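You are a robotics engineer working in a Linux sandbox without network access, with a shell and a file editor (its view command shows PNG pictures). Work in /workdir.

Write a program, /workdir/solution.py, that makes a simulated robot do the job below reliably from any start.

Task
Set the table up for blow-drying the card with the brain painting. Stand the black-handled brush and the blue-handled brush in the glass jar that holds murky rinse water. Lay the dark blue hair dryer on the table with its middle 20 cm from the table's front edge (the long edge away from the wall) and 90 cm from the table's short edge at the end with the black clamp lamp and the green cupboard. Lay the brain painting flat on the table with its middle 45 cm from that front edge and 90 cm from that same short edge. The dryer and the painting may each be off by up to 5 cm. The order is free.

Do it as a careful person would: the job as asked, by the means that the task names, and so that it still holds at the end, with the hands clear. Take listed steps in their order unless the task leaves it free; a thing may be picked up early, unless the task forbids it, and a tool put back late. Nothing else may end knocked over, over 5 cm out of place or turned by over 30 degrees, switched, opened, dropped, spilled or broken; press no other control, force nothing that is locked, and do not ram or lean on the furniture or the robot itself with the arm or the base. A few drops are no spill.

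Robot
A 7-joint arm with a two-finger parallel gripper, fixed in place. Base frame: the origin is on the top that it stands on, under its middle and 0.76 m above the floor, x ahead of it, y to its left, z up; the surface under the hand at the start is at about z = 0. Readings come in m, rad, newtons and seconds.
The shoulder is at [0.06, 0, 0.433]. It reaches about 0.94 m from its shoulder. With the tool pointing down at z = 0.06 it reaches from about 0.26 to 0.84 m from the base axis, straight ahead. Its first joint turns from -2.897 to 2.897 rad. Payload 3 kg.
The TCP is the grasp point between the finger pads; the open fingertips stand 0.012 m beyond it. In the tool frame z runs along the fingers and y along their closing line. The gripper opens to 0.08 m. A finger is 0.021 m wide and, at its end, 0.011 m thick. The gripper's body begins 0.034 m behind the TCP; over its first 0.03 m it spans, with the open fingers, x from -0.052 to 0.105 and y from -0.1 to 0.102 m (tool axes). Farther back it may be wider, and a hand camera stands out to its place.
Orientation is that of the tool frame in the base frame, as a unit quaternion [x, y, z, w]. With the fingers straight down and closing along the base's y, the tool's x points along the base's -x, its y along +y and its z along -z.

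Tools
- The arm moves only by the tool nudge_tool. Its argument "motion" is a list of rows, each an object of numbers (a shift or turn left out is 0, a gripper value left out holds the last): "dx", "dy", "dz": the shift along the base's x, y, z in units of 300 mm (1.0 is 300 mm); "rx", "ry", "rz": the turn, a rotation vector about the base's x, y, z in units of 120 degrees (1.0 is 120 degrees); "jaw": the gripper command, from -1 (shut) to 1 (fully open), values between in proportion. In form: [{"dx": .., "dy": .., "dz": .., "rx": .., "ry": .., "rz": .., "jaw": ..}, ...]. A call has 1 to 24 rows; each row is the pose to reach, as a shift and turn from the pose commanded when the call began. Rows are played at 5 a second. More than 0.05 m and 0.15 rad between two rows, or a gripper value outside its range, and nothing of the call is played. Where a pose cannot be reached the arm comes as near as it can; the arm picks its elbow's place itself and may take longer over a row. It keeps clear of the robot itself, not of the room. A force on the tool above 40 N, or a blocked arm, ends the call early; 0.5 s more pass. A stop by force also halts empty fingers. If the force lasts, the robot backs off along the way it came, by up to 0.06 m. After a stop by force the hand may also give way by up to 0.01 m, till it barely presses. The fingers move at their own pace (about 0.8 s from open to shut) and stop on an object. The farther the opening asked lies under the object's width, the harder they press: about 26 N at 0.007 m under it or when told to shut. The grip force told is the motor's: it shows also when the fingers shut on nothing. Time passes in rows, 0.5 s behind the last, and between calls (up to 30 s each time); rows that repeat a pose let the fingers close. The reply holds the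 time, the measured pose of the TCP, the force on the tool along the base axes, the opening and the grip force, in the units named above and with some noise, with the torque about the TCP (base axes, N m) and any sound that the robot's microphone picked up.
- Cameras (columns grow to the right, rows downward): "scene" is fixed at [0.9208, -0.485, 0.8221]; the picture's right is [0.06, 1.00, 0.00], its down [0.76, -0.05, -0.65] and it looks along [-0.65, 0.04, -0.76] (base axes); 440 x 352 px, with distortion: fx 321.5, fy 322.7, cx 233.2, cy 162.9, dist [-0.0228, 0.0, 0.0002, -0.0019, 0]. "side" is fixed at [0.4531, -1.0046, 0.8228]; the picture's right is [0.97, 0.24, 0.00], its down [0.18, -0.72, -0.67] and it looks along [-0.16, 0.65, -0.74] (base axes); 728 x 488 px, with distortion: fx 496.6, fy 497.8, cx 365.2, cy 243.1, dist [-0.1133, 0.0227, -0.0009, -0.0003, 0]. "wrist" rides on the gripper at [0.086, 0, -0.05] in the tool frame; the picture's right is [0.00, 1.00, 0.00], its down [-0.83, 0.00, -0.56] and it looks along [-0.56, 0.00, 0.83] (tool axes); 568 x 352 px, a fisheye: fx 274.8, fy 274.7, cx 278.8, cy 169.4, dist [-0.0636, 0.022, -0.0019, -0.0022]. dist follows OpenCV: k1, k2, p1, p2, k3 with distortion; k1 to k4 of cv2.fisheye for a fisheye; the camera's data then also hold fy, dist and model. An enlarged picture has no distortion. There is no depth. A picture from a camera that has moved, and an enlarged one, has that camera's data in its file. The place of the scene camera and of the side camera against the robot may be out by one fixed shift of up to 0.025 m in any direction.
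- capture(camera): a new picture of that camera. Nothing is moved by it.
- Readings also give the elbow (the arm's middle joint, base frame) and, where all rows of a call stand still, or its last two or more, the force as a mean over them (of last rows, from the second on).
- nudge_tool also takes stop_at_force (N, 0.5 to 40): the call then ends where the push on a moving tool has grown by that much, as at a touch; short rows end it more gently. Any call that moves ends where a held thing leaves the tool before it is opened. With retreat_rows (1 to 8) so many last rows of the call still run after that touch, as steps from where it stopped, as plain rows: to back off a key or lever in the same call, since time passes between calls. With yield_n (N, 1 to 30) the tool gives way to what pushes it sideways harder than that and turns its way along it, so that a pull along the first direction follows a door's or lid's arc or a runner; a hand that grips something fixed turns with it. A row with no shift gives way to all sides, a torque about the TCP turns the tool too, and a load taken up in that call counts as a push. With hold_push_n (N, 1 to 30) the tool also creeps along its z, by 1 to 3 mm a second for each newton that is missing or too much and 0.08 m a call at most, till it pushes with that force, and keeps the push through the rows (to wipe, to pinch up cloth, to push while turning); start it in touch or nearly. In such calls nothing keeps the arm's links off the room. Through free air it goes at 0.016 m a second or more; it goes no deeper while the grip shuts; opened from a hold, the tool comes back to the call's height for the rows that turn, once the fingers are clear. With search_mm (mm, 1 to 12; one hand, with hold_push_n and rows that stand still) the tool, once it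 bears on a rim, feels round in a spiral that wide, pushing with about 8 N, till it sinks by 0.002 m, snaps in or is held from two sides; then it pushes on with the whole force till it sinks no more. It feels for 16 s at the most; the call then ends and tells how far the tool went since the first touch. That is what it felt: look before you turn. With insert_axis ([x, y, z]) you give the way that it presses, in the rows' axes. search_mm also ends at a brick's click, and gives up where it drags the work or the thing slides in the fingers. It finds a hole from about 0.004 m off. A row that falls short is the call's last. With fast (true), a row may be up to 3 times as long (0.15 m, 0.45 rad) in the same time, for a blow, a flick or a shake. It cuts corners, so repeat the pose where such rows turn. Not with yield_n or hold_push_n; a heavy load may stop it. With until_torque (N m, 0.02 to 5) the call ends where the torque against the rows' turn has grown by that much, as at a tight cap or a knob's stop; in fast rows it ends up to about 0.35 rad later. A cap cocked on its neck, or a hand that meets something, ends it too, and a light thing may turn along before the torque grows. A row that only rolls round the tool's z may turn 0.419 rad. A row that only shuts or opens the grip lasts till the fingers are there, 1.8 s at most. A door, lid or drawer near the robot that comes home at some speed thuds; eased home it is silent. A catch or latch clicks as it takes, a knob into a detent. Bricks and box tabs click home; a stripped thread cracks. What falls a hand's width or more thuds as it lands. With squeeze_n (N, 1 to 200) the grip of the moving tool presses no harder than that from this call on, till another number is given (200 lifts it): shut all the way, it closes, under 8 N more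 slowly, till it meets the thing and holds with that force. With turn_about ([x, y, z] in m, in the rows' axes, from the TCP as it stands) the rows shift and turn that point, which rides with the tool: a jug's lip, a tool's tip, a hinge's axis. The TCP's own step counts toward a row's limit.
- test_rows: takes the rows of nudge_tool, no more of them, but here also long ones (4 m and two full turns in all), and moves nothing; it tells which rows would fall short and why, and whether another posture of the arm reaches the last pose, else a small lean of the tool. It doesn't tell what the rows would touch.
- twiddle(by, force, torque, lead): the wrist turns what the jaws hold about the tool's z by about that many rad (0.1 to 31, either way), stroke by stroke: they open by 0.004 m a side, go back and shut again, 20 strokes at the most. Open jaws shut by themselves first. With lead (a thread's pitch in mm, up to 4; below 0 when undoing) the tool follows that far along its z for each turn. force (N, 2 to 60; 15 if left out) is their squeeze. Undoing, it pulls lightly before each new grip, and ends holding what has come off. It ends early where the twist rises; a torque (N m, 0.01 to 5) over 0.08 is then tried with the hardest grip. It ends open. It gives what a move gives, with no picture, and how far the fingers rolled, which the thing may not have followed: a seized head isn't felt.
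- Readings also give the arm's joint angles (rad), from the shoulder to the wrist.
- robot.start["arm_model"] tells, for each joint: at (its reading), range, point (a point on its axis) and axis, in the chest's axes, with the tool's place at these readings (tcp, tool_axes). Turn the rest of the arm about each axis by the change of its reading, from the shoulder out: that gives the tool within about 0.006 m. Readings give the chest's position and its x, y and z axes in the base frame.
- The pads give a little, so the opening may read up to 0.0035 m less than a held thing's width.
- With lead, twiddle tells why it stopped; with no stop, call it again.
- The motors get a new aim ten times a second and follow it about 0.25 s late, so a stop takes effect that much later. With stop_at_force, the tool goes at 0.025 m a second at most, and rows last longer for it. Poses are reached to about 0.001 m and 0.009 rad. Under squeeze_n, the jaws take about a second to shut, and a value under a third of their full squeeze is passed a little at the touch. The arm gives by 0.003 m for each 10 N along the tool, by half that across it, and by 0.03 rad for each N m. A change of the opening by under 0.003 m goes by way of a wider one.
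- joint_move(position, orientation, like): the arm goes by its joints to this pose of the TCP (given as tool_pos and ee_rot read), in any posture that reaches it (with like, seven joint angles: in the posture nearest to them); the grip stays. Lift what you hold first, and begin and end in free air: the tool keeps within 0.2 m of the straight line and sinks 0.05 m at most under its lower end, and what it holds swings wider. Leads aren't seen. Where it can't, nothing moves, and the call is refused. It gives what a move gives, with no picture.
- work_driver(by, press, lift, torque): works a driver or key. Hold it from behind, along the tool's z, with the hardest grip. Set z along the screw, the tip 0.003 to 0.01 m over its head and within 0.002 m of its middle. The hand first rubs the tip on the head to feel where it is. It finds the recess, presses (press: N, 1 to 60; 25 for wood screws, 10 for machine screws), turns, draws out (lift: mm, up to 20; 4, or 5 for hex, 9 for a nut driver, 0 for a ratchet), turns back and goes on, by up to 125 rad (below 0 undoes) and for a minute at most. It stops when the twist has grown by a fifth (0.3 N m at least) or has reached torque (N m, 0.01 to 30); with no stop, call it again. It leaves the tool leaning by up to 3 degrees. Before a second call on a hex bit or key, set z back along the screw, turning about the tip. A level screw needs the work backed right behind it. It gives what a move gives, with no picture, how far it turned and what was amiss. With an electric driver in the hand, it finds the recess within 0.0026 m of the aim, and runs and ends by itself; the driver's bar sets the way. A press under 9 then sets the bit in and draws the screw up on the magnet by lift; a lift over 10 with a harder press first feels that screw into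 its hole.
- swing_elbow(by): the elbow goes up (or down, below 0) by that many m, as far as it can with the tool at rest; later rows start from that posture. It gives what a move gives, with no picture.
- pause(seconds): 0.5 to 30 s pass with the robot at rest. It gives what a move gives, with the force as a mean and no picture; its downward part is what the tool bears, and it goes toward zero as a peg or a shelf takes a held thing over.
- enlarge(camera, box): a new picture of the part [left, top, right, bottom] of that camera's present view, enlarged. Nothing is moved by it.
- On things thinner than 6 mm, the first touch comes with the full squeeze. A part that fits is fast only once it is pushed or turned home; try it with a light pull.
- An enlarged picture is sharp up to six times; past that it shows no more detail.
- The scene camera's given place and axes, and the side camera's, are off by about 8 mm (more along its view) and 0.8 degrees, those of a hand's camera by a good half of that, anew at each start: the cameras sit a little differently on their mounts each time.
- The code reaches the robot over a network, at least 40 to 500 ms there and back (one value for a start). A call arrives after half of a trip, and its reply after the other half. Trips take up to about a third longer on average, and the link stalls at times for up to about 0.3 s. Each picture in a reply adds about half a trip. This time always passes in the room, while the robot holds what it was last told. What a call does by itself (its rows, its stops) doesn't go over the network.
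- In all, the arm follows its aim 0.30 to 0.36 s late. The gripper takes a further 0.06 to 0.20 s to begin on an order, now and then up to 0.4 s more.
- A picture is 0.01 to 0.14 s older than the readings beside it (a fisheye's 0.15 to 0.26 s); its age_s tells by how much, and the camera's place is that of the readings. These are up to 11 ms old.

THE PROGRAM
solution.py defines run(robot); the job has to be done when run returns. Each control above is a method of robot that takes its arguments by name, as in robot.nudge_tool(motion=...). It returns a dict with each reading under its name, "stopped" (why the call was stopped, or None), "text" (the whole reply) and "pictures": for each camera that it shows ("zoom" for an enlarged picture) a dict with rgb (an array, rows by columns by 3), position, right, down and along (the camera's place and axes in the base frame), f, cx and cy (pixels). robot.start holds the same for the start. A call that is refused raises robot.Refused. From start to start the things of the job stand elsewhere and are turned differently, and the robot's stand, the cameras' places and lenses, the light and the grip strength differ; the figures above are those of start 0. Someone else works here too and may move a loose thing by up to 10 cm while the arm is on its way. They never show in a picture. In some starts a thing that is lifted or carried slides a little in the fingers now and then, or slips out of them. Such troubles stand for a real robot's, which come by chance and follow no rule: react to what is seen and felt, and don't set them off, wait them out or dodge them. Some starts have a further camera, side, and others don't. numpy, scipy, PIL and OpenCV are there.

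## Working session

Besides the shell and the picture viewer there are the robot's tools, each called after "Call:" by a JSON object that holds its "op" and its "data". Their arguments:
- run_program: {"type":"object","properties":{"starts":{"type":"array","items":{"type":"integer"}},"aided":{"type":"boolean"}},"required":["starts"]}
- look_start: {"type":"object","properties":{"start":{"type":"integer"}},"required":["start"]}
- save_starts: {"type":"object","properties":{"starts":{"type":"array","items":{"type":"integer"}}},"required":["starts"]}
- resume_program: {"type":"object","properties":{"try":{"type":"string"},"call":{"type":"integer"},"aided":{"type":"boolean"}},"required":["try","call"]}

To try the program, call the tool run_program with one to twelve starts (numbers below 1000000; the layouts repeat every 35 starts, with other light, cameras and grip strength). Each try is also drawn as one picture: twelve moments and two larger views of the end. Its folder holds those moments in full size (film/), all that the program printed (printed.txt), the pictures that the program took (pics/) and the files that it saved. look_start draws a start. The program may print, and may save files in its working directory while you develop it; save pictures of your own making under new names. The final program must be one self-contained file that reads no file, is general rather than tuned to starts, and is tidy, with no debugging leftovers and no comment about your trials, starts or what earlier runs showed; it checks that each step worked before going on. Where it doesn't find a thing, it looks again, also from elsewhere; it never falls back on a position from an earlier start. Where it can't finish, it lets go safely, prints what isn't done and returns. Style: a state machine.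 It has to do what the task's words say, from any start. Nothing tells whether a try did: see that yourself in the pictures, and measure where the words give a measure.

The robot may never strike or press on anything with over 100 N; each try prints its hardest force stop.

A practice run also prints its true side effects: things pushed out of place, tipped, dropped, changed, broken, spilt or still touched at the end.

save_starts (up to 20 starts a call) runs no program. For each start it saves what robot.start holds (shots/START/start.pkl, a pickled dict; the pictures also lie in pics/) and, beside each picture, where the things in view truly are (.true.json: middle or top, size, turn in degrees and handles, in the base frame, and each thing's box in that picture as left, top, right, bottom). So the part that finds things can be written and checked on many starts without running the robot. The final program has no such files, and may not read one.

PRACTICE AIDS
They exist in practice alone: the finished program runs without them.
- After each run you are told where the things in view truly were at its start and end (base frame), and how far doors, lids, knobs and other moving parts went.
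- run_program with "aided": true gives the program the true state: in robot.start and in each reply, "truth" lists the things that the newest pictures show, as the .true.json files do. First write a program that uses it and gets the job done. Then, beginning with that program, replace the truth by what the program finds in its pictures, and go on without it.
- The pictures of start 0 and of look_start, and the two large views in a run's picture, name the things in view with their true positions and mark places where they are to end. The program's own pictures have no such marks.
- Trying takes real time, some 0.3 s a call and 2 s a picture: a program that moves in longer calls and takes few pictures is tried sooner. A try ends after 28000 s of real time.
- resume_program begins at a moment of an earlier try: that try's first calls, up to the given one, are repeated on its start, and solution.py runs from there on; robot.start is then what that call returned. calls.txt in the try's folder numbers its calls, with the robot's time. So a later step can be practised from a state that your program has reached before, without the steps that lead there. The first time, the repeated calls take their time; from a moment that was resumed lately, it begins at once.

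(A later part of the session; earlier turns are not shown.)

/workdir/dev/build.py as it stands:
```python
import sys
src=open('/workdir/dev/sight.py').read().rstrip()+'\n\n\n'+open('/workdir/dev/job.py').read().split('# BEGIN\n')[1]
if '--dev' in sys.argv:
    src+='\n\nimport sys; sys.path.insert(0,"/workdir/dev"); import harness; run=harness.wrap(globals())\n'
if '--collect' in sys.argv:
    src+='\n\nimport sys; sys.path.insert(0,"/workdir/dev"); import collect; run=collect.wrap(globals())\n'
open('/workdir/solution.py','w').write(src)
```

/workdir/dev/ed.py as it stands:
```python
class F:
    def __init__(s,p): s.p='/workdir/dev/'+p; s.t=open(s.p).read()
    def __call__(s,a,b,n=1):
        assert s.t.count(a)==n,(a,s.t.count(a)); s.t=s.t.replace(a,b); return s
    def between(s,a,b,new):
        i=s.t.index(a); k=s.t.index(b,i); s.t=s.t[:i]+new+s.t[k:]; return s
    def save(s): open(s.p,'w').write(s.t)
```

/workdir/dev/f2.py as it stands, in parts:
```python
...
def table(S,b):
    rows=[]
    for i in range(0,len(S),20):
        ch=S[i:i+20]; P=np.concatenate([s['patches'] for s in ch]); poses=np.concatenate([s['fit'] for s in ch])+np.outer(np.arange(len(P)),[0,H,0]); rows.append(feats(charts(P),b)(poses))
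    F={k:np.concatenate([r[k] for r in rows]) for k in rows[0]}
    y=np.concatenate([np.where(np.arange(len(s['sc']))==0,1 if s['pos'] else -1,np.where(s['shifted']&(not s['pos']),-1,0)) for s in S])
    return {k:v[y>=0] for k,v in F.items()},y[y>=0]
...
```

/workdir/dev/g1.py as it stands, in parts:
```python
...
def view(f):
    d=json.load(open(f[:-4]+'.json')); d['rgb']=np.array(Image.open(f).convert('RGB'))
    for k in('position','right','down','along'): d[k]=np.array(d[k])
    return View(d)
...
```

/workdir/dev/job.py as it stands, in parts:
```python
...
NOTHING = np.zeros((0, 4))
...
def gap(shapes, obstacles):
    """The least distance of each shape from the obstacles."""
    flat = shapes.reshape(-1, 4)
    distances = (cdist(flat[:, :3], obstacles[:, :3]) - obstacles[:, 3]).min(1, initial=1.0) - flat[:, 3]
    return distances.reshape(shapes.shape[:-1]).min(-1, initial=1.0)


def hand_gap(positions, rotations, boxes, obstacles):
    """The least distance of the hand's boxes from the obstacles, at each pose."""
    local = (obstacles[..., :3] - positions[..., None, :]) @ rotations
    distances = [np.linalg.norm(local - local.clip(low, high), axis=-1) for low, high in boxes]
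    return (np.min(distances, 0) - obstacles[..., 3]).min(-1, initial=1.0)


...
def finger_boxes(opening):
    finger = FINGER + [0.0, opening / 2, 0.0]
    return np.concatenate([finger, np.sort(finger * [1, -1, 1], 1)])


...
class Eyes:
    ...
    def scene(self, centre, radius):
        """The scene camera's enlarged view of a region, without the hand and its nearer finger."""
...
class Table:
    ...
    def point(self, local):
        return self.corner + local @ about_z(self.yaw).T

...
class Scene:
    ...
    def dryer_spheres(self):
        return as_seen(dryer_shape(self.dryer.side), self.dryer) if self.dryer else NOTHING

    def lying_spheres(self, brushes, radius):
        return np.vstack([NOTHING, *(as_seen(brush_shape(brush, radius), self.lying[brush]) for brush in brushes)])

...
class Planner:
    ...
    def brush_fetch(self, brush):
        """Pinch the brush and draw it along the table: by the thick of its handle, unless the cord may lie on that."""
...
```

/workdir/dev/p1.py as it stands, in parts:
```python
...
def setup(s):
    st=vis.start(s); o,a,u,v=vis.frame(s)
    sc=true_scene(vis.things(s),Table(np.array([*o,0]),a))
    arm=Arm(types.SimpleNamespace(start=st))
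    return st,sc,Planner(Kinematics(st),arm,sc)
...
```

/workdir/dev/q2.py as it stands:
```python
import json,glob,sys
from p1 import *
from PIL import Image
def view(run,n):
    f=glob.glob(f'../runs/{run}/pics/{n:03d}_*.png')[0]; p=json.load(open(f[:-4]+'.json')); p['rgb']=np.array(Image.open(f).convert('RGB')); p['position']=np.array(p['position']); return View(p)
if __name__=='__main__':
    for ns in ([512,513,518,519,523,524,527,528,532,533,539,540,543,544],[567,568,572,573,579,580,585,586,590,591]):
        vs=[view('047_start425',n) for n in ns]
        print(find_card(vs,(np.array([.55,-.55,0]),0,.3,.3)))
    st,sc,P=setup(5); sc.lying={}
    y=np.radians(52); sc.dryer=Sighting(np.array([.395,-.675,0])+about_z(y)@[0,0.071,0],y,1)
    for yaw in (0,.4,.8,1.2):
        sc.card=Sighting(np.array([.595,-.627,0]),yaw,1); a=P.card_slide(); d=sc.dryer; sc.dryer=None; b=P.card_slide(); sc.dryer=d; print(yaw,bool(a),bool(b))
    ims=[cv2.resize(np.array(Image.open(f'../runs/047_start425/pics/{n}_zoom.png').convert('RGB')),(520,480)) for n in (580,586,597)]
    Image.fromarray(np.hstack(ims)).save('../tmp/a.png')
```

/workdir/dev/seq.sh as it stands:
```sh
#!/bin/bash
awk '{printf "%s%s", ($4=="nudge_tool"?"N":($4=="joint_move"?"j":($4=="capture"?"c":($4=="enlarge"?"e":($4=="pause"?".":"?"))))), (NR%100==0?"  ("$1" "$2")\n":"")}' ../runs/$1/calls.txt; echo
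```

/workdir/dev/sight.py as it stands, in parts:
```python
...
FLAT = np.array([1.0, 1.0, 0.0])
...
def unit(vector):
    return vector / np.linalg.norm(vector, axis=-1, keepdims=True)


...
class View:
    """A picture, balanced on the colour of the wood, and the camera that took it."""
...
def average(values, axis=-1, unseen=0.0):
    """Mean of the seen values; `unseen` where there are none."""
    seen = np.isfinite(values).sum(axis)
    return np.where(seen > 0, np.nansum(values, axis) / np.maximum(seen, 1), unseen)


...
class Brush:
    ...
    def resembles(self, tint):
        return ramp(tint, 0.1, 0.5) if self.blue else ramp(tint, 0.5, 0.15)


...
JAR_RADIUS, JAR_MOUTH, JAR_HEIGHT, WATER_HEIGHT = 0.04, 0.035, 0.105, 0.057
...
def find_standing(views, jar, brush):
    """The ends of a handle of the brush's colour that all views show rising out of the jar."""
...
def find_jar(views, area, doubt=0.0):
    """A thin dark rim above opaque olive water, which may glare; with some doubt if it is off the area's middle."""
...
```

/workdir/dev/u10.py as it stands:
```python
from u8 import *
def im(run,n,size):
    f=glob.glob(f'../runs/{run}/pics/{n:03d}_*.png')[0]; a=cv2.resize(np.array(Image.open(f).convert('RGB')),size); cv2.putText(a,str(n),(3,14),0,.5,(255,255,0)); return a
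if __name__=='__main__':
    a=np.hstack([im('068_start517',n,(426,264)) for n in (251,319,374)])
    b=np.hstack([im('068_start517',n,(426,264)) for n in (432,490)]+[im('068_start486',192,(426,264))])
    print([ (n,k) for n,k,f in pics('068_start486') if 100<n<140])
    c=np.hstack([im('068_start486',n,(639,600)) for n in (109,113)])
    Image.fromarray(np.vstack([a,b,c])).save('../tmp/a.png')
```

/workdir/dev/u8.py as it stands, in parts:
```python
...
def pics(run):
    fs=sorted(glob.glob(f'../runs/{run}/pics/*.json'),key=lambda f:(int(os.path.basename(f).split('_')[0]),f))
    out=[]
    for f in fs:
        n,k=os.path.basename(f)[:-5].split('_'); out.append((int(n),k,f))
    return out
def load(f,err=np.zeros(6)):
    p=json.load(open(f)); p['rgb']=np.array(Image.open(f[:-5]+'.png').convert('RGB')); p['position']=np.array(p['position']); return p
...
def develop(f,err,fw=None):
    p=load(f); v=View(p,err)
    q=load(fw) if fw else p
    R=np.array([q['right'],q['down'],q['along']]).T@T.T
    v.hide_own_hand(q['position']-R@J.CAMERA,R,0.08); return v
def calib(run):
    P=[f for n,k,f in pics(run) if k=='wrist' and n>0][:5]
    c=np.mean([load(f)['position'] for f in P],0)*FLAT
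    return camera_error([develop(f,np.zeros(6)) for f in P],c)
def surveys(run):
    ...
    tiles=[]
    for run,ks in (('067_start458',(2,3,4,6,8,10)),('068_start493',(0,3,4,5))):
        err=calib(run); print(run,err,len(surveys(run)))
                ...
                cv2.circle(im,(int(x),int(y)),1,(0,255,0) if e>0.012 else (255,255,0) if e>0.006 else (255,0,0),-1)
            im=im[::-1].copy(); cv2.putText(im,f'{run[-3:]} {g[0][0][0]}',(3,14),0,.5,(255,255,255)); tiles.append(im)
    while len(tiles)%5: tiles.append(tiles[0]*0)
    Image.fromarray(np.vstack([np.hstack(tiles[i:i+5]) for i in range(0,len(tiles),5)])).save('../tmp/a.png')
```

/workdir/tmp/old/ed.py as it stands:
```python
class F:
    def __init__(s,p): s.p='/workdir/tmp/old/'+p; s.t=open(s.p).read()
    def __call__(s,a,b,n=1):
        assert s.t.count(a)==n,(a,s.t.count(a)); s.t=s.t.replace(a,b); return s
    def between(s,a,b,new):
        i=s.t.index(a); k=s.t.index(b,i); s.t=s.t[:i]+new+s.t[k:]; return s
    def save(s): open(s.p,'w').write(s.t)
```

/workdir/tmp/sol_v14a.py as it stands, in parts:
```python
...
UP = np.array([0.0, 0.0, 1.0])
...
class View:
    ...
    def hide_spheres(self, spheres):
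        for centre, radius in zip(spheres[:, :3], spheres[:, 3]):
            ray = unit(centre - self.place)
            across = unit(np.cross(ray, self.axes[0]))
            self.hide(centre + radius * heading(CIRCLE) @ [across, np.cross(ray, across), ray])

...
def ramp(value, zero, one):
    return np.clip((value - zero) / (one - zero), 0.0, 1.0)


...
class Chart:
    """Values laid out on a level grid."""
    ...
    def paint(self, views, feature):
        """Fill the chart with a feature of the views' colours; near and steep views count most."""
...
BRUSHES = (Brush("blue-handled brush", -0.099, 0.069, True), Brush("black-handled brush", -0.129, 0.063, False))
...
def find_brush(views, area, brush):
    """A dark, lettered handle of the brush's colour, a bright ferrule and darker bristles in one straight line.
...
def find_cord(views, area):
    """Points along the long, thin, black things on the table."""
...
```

```bash
cd /workdir/dev; cp sight.py ../tmp/sight_v14.py; cp job.py ../tmp/job_v14.py; python3 - <<'E'
from ed import F
s=F('sight.py')
s('''    """The ends of a handle of the brush's colour that all views show rising out of the jar."""''',
  '''    """The ends of a handle of the brush's colour that all views, but those right along it, show rising out of the jar."""''')
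s('''        inside = np.linalg.norm(trials.reshape(-1, 2, 2), axis=-1).max(1) < JAR_MOUTH
        return inside * on.min(0) ** 2 * (on - beside).mean(0) * brush.resembles(tint)
''','''        on[np.array([np.vecdot(direction, unit(view.place - handles[:, 0])) > 0.985 for view in views])] = np.nan
        inside = np.linalg.norm(trials.reshape(-1, 2, 2), axis=-1).max(1) < JAR_MOUTH
        return inside * np.nan_to_num(on, nan=1.0).min(0) ** 2 * average(on - beside, 0) * brush.resembles(tint)
''')
s.save()
E
sed -n '/^def unit/,/^def wrap/p' sight.py; python3 -c "import numpy; print(numpy.__version__)"
cat > u13.py <<'E'
from u8 import *
import sight as S, importlib.util, multiprocessing as mp
spec=importlib.util.spec_from_file_location('old','../tmp/sight_v14.py'); O=importlib.util.module_from_spec(spec); sys.modules['old']=O; spec.loader.exec_module(O)
last={}
def spy(M):
    bf=M.best_fit
    def f(*a):
        r=bf(*a); last['s']=r[1]; return r
    M.best_fit=f
spy(S); spy(O)
def work(run):
    P=pics(run); err=calib(run); out=[]
    if err is None: return run,[]
    lone=[i for i,(n,k,f) in enumerate(P) if k=='zoom' and not (P[i-1][1]=='wrist' and P[i-1][0]==n-1) and json.load(open(f))['position'][2]<0.6]
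    groups=[]; 
    for i in lone:
        if groups and groups[-1][-1]==i-1 and len(groups[-1])<3: groups[-1].append(i)
        else: groups.append([i])
    for g in groups:
        if len(g)<2: continue
        vs=[View(load(P[i][2]),err) for i in g]
        aim=np.mean([v.place+0.3*np.array(v.lens['along']) for v in vs],0)*FLAT
        j=find_jar(vs,(aim,0,.16,.16))
        if not j: out.append('nojar'); continue
        r=[]
        for M in (O,S):
            for b in M.BRUSHES: M.find_standing(vs,j.place,b); r.append(round(float(last['s']),2))
        out.append((P[g[0]][0],*r))
    return run,out
if __name__=='__main__':
    runs=[os.path.basename(r) for r in sorted(glob.glob('../runs/06[678]_*'))]
    with mp.Pool(2) as p: R=p.map(work,runs)
    import pickle; pickle.dump(R,open('../tmp/stand.pkl','wb'))
    A=np.array([o[1:] for r,out in R for o in out if o!='nojar']); print(len(A),'nojar',sum(o=='nojar' for r,out in R for o in out))
    for c,name in enumerate(('old blue','old black','new blue','new black')):
        print(name,np.histogram(A[:,c],[-1,.02,.05,.1,.15,.2,.25,.3,.4,.5,2])[0])
    for r,out in R:
        for o in out:
            if o!='nojar' and any(.08<x<.3 for x in o[1:]): print(r,o)
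E
time python3 u13.py
```

```text
def unit(vector):
    return vector / np.linalg.norm(vector, axis=-1, keepdims=True)


def wrap(angle):
2.3.5
Still running in the background as job /tmp/bash_jobs.1000/88387d6b741b (pid 7173).
```

```bash
cd /workdir/dev; python3 - <<'E'
from ed import F
j=F('job.py')
j('''        self.lying, self.standing, self.cord = {}, {}, NOTHING
''','''        self.lying, self.standing = {}, {}
        self.cord = self.snags = NOTHING

    def note_cord(self, points):
        """Keep the lying brushes out of the cord; the snags also hold what is seen close beside them."""
        points = np.pad(points, ((0, 0), (0, 1)))
        apart = gap(points[:, None], self.lying_spheres(self.lying, 0.0))
        self.cord, self.snags = points[apart > 0.012], points[apart > 0.007]
''')
j('''        cord = np.pad(find_cord(close, area), ((0, 0), (0, 1)))
''','''        cord = find_cord(close, area)
''')
j('''        scene.cord = cord[gap(cord[:, None], scene.lying_spheres(scene.lying, 0.012)) > 0]
''','''        scene.note_cord(cord)
''')
j('finger_boxes(opening), self.scene.cord), 0.006, 0.0)','finger_boxes(opening), self.scene.snags), 0.006, 0.0)')
j('''                                               (0.0, -0.015, 0.03, -0.045, brush.butt + 0.04, brush.butt + 0.02))''',
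  '''                                               (0.04, 0.03, *np.arange(0.0, brush.butt + 0.015, -0.016)))''')
j('if not 0.05 < arm.opening < 0.075:','if arm.opening < 0.05:')
j("the fingers have not closed on the dryer's waist","the fingers have not closed on the dryer's barrel")
j.save()
E
cat > u14.py <<'E'
from u8 import *
import importlib.util
tiles=[]
for run,ks in (('067_start458',(2,3,4,6,8,10)),('068_start493',(0,3,4,5))):
    err=calib(run)
    st,sc,P=setup(3)
    for k in ks:
        g=surveys(run)[k][:5]
        close=[develop(z[2],err,w[2]) for w,z in g]
        area=(sc.table.point([0.78, 0.35, 0]), sc.table.yaw, 0.52, 0.37)
        for v in close: v.hide_spheres(sc.dryer_spheres())
        b=find_brush(close,(np.array([0.24,-0.64,0]),-np.pi/4,0.2,0.2),BRUSHES[0])
        sc.lying={BRUSHES[0]:b}; sc.note_cord(find_cord(close,area))
        c=b.place+0.004*UP
        ch=[Chart((c,0.,0.12,0.12),0.004,0.001).paint(close,lambda col,i=i:col[...,i]).map for i in range(3)]
        im=np.nan_to_num(np.stack(ch,-1)).clip(0,255).astype('u1').copy()
        t=time.time(); p=P.brush_fetch(BRUSHES[0]); print(round(time.time()-t,1),end=' ')
        if p:
            R=p.rotations[2]; gp=p.positions[2]
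            for s in (-1,1):
                pts=np.array([gp+R@[x,s*y,0.012] for x,y in ((-.0105,.008),(.0105,.008),(.0105,.019),(-.0105,.019))])
                cv2.polylines(im,[(((pts-c)[:,:2]+0.12)/0.001).astype(np.int32)],True,(255,255,0),1)
            a,e=(((np.array([p.positions[2],p.positions[-2]])-c)[:,:2]+0.12)/0.001).astype(int).tolist(); cv2.line(im,a,e,(0,255,255))
        im=im[::-1].copy(); cv2.putText(im,f'{run[-3:]} {g[0][0][0]}',(3,14),0,.5,(255,255,255)); tiles.append(im)
Image.fromarray(np.vstack([np.hstack(tiles[i:i+5]) for i in range(0,len(tiles),5)])).save('../tmp/a.png')
E
python3 u14.py; cat /tmp/bash_jobs.1000/88387d6b741b/stdout | tail -n +7
```

```text
2.9 3.4 3.5 2.5 2.9 2.4 1.5 2.5 2.2 1.2 
```

View /workdir/tmp/a.png

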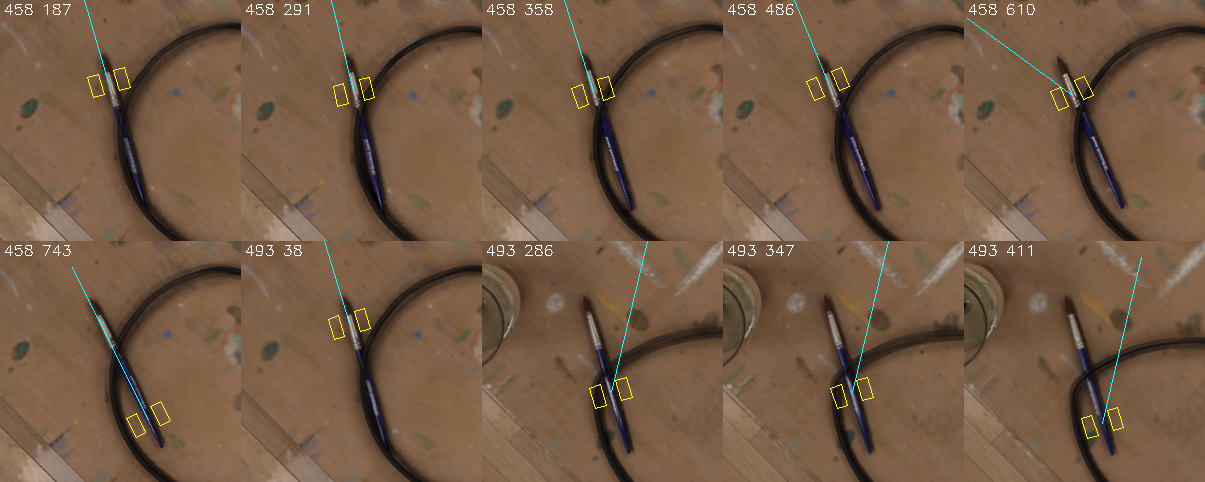

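```bash
cd /workdir/dev; python3 - <<'E'
from ed import F
j=F('job.py')
j('''        """A cost for fingers that come near the dryer's cord."""
        return 5 * ramp(hand_gap(positions, rotations, finger_boxes(opening), self.scene.snags), 0.006, 0.0)
''','''        """A cost that grows with how much of the dryer's cord lies under the fingers or next to them."""
        gaps = hand_gap(positions[:, None], rotations[:, None], finger_boxes(opening), self.scene.snags[:, None])
        return 2 * np.sqrt(ramp(gaps, 0.006, 0.0).sum(1))
''')
j.save()
E
python3 u14.py; cat /tmp/bash_jobs.1000/88387d6b741b/stdout | tail -n +7
```

```text
1.9 2.5 2.1 2.1 2.1 1.7 1.5 1.2 1.3 1.2 
```

View /workdir/tmp/a.png

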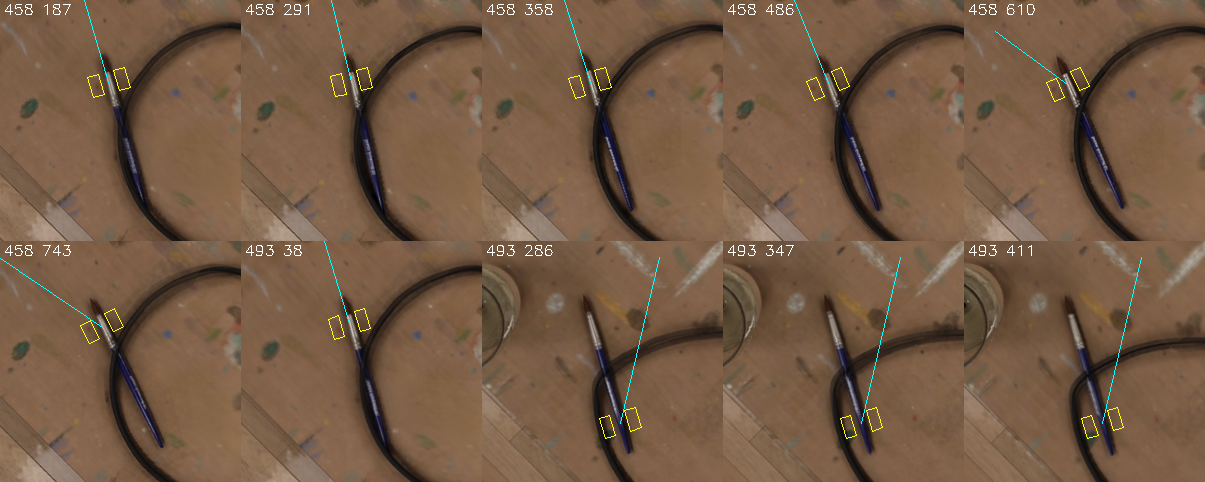

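```bash
cat /tmp/bash_jobs.1000/88387d6b741b/stdout | tail -n +7; tail -5 /tmp/bash_jobs.1000/88387d6b741b/stderr
```

```text
238 nojar 1
old blue [ 78   0   0   0   0   0   0   0   0 160]
old black [ 46  24  17   2   1   6   0   5   5 132]
new blue [ 78   0   0   0   0   0   0   0   0 160]
new black [ 43  17  22   4   1   1   0   3   4 143]
066_start474 (178, 0.98, 0.08, 0.98, 0.09)
066_start475 (125, 0.97, 0.07, 0.98, 0.1)
066_start475 (235, 0.58, 0.23, 0.85, 0.9)
066_start475 (296, 0.59, 0.23, 0.85, 0.91)
066_start476 (165, 0.99, 0.06, 1.0, 0.09)
066_start478 (303, 0.72, 0.21, 0.72, 0.19)
066_start478 (420, 0.73, 0.2, 0.73, 0.2)
066_start479 (126, 0.96, 0.13, 0.96, 0.11)
067_start465 (127, 0.98, 0.09, 0.98, 0.09)
067_start466 (120, 1.0, 0.13, 1.0, 0.11)
067_start466 (186, 1.0, 0.09, 1.0, 0.1)
068_start481 (111, 0.99, 0.09, 1.0, 1.0)
068_start486 (123, -0.0, 0.16, -0.0, 0.96)
068_start486 (242, -0.0, 0.23, -0.0, 0.96)
068_start486 (300, -0.0, 0.22, -0.0, 0.96)

real	12m7.255s
user	21m47.809s
sys	0m3.622s
```

```bash
cd /workdir/dev; cat > u11.py <<'E'
from u10 import *
import pickle
R=dict(pickle.load(open('../tmp/stand.pkl','rb')))
print(R['066_start478']); print([(r,o) for r in R for o in R[r] if o=='nojar' or .25<o[4]<.6 or .25<o[3]<.6])
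rows=[]
for run,n0 in (('066_start478',303),('066_start478',420)):
    P=[p for p in pics(run) if p[0]>=n0][:3]
    row=[]
    for n,k,f in P:
        a=np.array(Image.open(f[:-5]+'.png').convert('RGB')); h,w=a.shape[:2]
        row.append(cv2.resize(a[h//4:h*3//4,w//4:w*3//4],(426,390)))
    rows.append(np.hstack(row))
Image.fromarray(np.vstack(rows)).save('../tmp/a.png')
E
python3 u11.py; cat ../runs/066_start478/printed.txt; ./seq.sh 066_start478
```

```text
['nojar', (124, -0.0, 0.94, -0.0, 0.94), (196, -0.0, 0.87, -0.0, 0.87), (235, 0.77, 0.47, 0.77, 0.47), (303, 0.72, 0.21, 0.72, 0.19), (359, 0.76, 0.33, 0.84, 0.33), (420, 0.73, 0.2, 0.73, 0.2)]
[('066_start471', (277, 0.59, 0.52, 0.59, 0.77)), ('066_start477', (413, 0.64, 0.54, 0.72, 0.54)), ('066_start478', 'nojar'), ('066_start478', (235, 0.77, 0.47, 0.77, 0.47)), ('066_start478', (359, 0.76, 0.33, 0.84, 0.33)), ('067_start460', (357, 0.67, 0.57, 0.67, 0.57)), ('067_start462', (162, 0.71, 0.55, 0.71, 0.55)), ('067_start465', (171, 0.81, 0.32, 0.81, 0.33)), ('067_start465', (295, 0.82, 0.33, 0.87, 0.34)), ('067_start468', (162, 0.54, 0.66, 0.54, 0.66)), ('067_start468', (352, 0.64, 0.58, 0.62, 0.58)), ('068_start484', (289, 0.69, 0.59, 0.69, 0.59)), ('068_start486', (405, 0.59, 0.68, 0.59, 0.68)), ('068_start486', (470, 0.58, 0.59, 0.58, 0.59)), ('068_start486', (532, 0.62, 0.69, 0.59, 0.69)), ('068_start487', (362, 0.66, 0.57, 0.66, 0.57)), ('068_start488', (166, 0.66, 0.5, 0.66, 0.5)), ('068_start488', (229, 0.65, 0.47, 0.65, 0.47)), ('068_start488', (290, 0.66, 0.47, 0.66, 0.47)), ('068_start488', (350, 0.69, 0.47, 0.69, 0.47)), ('068_start524', (233, 0.64, 0.54, 0.64, 0.54))]
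Done.
jj.cjj.cjj.cj.cj.cj.cjj.cjj.cej.cejjjjjj.cejj.cejjj.cejjj.cejj.ejj.ejj.ejj.cNNNNNNjjjjN.eN.eNNNNjj.e  (100 197.2)
jj.ejj.ejjjj.cNNNNNNNNNNNjjjj.cej.cejjjj.cejj.cejjj.cejjj.cejj.ejj.ejj.ej.cNNNNNNjjjjN.eN.eNNNNjj.ej  (200 404.0)
j.ejj.ejjj.cjj.cejjNNNNNNNNNNjj.cej.cejj.cejj.cejjj.cejj.cej.ejj.ejj.ej.cej.cejj.cejjjj.cejj.cejjjj.  (300 588.1)
cejj.cejj.cej.ejj.ejj.ejjj.cNNNNNNNN.cjjjj.cej.cejj.cejj.cejjj.cejj.cej.ejj.ejj.e
```

View /workdir/tmp/a.png

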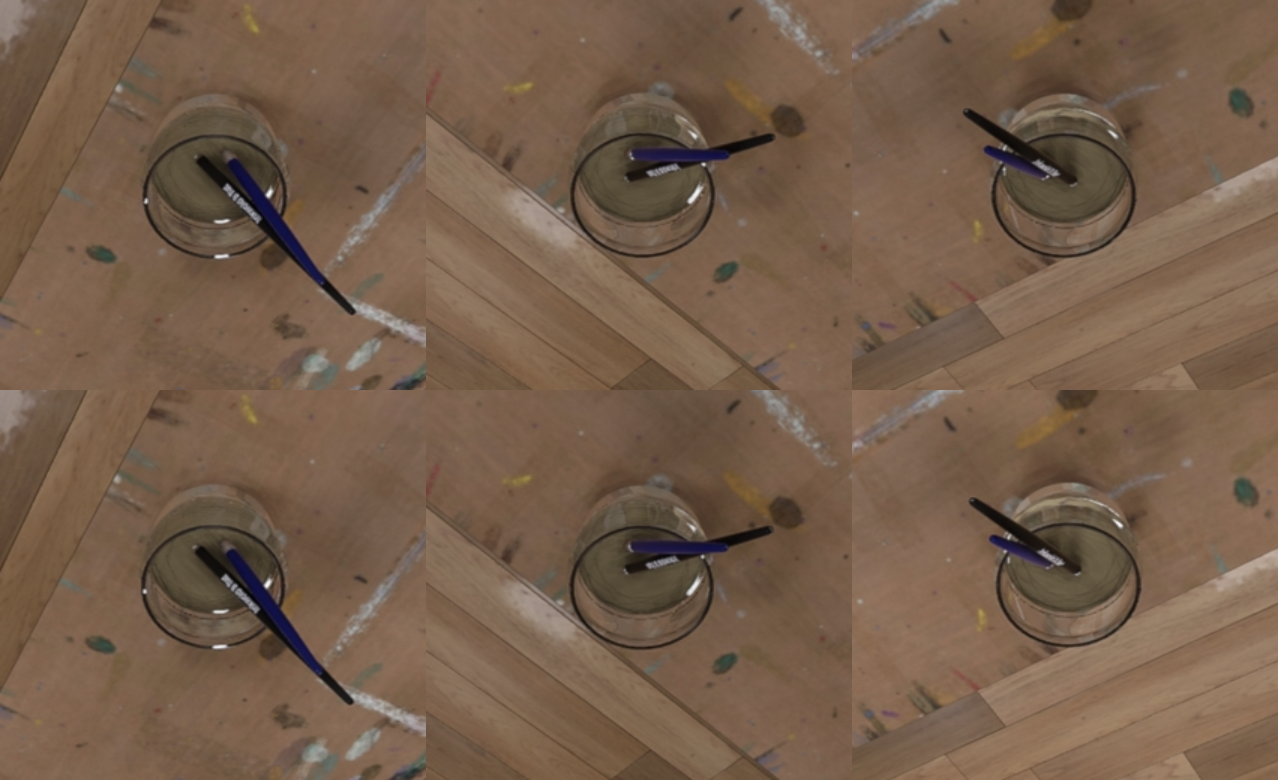

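```bash
cd /workdir/dev; python3 - <<'E'
from ed import F
s=F('sight.py')
s('''    """The ends of a handle of the brush's colour that all views, but those right along it, show rising out of the jar."""''',
  '''    """The ends of a handle of the brush's colour that rises out of the jar in all views that do not show it end-on."""''')
s('''        on[np.array([np.vecdot(direction, unit(view.place - handles[:, 0])) > 0.985 for view in views])] = np.nan
''','''        end_on = np.array([np.vecdot(direction, unit(view.place - handles[:, 0])) > 0.985 for view in views])
        on[end_on] = np.nan
''')
s.save()
E
cd ..; python3 dev/build.py; awk 'length>120' solution.py; diff tmp/sol_v14.py solution.py; python3 -m pyflakes solution.py 2>&1 | head; cp solution.py tmp/sol_v15.py; cp dev/job.py tmp/job_v15.py; cp dev/sight.py tmp/sight_v15.py; cd dev; timeout 400 python3 p1.py 0 3 16 27 30 | cut -c1-220
```

```text
377c377
<     """The ends of a handle of the brush's colour that all views show rising out of the jar."""
---
>     """The ends of a handle of the brush's colour that rises out of the jar in all views that do not show it end-on."""
388a389,390
>         end_on = np.array([np.vecdot(direction, unit(view.place - handles[:, 0])) > 0.985 for view in views])
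>         on[end_on] = np.nan
390c392
<         return inside * on.min(0) ** 2 * (on - beside).mean(0) * brush.resembles(tint)
---
>         return inside * np.nan_to_num(on, nan=1.0).min(0) ** 2 * average(on - beside, 0) * brush.resembles(tint)
817c819,826
<         self.lying, self.standing, self.cord = {}, {}, NOTHING
---
>         self.lying, self.standing = {}, {}
>         self.cord = self.snags = NOTHING
> 
>     def note_cord(self, points):
>         """Keep the lying brushes out of the cord; the snags also hold what is seen close beside them."""
>         points = np.pad(points, ((0, 0), (0, 1)))
>         apart = gap(points[:, None], self.lying_spheres(self.lying, 0.0))
>         self.cord, self.snags = points[apart > 0.012], points[apart > 0.007]
1002,1003c1011,1013
<         """A cost for fingers that come near the dryer's cord."""
<         return 5 * ramp(hand_gap(positions, rotations, finger_boxes(opening), self.scene.cord), 0.006, 0.0)
---
>         """A cost that grows with how much of the dryer's cord lies under the fingers or next to them."""
>         gaps = hand_gap(positions[:, None], rotations[:, None], finger_boxes(opening), self.scene.snags[:, None])
>         return 2 * np.sqrt(ramp(gaps, 0.006, 0.0).sum(1))
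1046c1056
<                                                (0.0, -0.015, 0.03, -0.045, brush.butt + 0.04, brush.butt + 0.02))
---
>                                                (0.04, 0.03, *np.arange(0.0, brush.butt + 0.015, -0.016)))
1378c1388
<         cord = np.pad(find_cord(close, area), ((0, 0), (0, 1)))
---
>         cord = find_cord(close, area)
1381c1391
<         scene.cord = cord[gap(cord[:, None], scene.lying_spheres(scene.lying, 0.012)) > 0]
---
>         scene.note_cord(cord)
1551,1552c1561,1562
<         if not 0.05 < arm.opening < 0.075:
<             raise Failure("the fingers have not closed on the dryer's waist")
---
>         if arm.opening < 0.05:
>             raise Failure("the fingers have not closed on the dryer's barrel")
python3.13: No module named pyflakes
0 blue f1 t10 s0 e45 b132 l15 d18 r3; FETCH blac [ 0. -9.] lean0 o16; RISE blac f0 t10 s0 e45 b117 l15 d18 r3; dry h15 t-15 lean15 up5; card q3=0.5 8s
3 blue f1 t10 s0 e56 b130 l15 d18 r3; blac f0 t10 s0 e45 b130 l15 d18 r3; dry h-60 t106 lean23 up5; card q3=0.5 4s
16 blue f0 t10 s0 e45 b112 l5 d18 r3; blac f1 t10 s0 e45 b112 l5 d18 r3; dry h15 t-4 lean15 up5; card q3=0.4 6s
27 blue f1 t10 s0 e45 b130 l15 d18 r3; blac f1 t10 s0 e45 b130 l15 d18 r3; dry h15 t-76 lean0 up5; card q3=0.5 4s
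30 blac f1 t10 s0 e45 b137 l15 d18 r3; FETCH blue [-9.  9.] lean30 o40; blue f1 t10 s0 e45 b137 l15 d18 r3; dry h0 t-11 lean15 up5; card q3=0.5 7s
```

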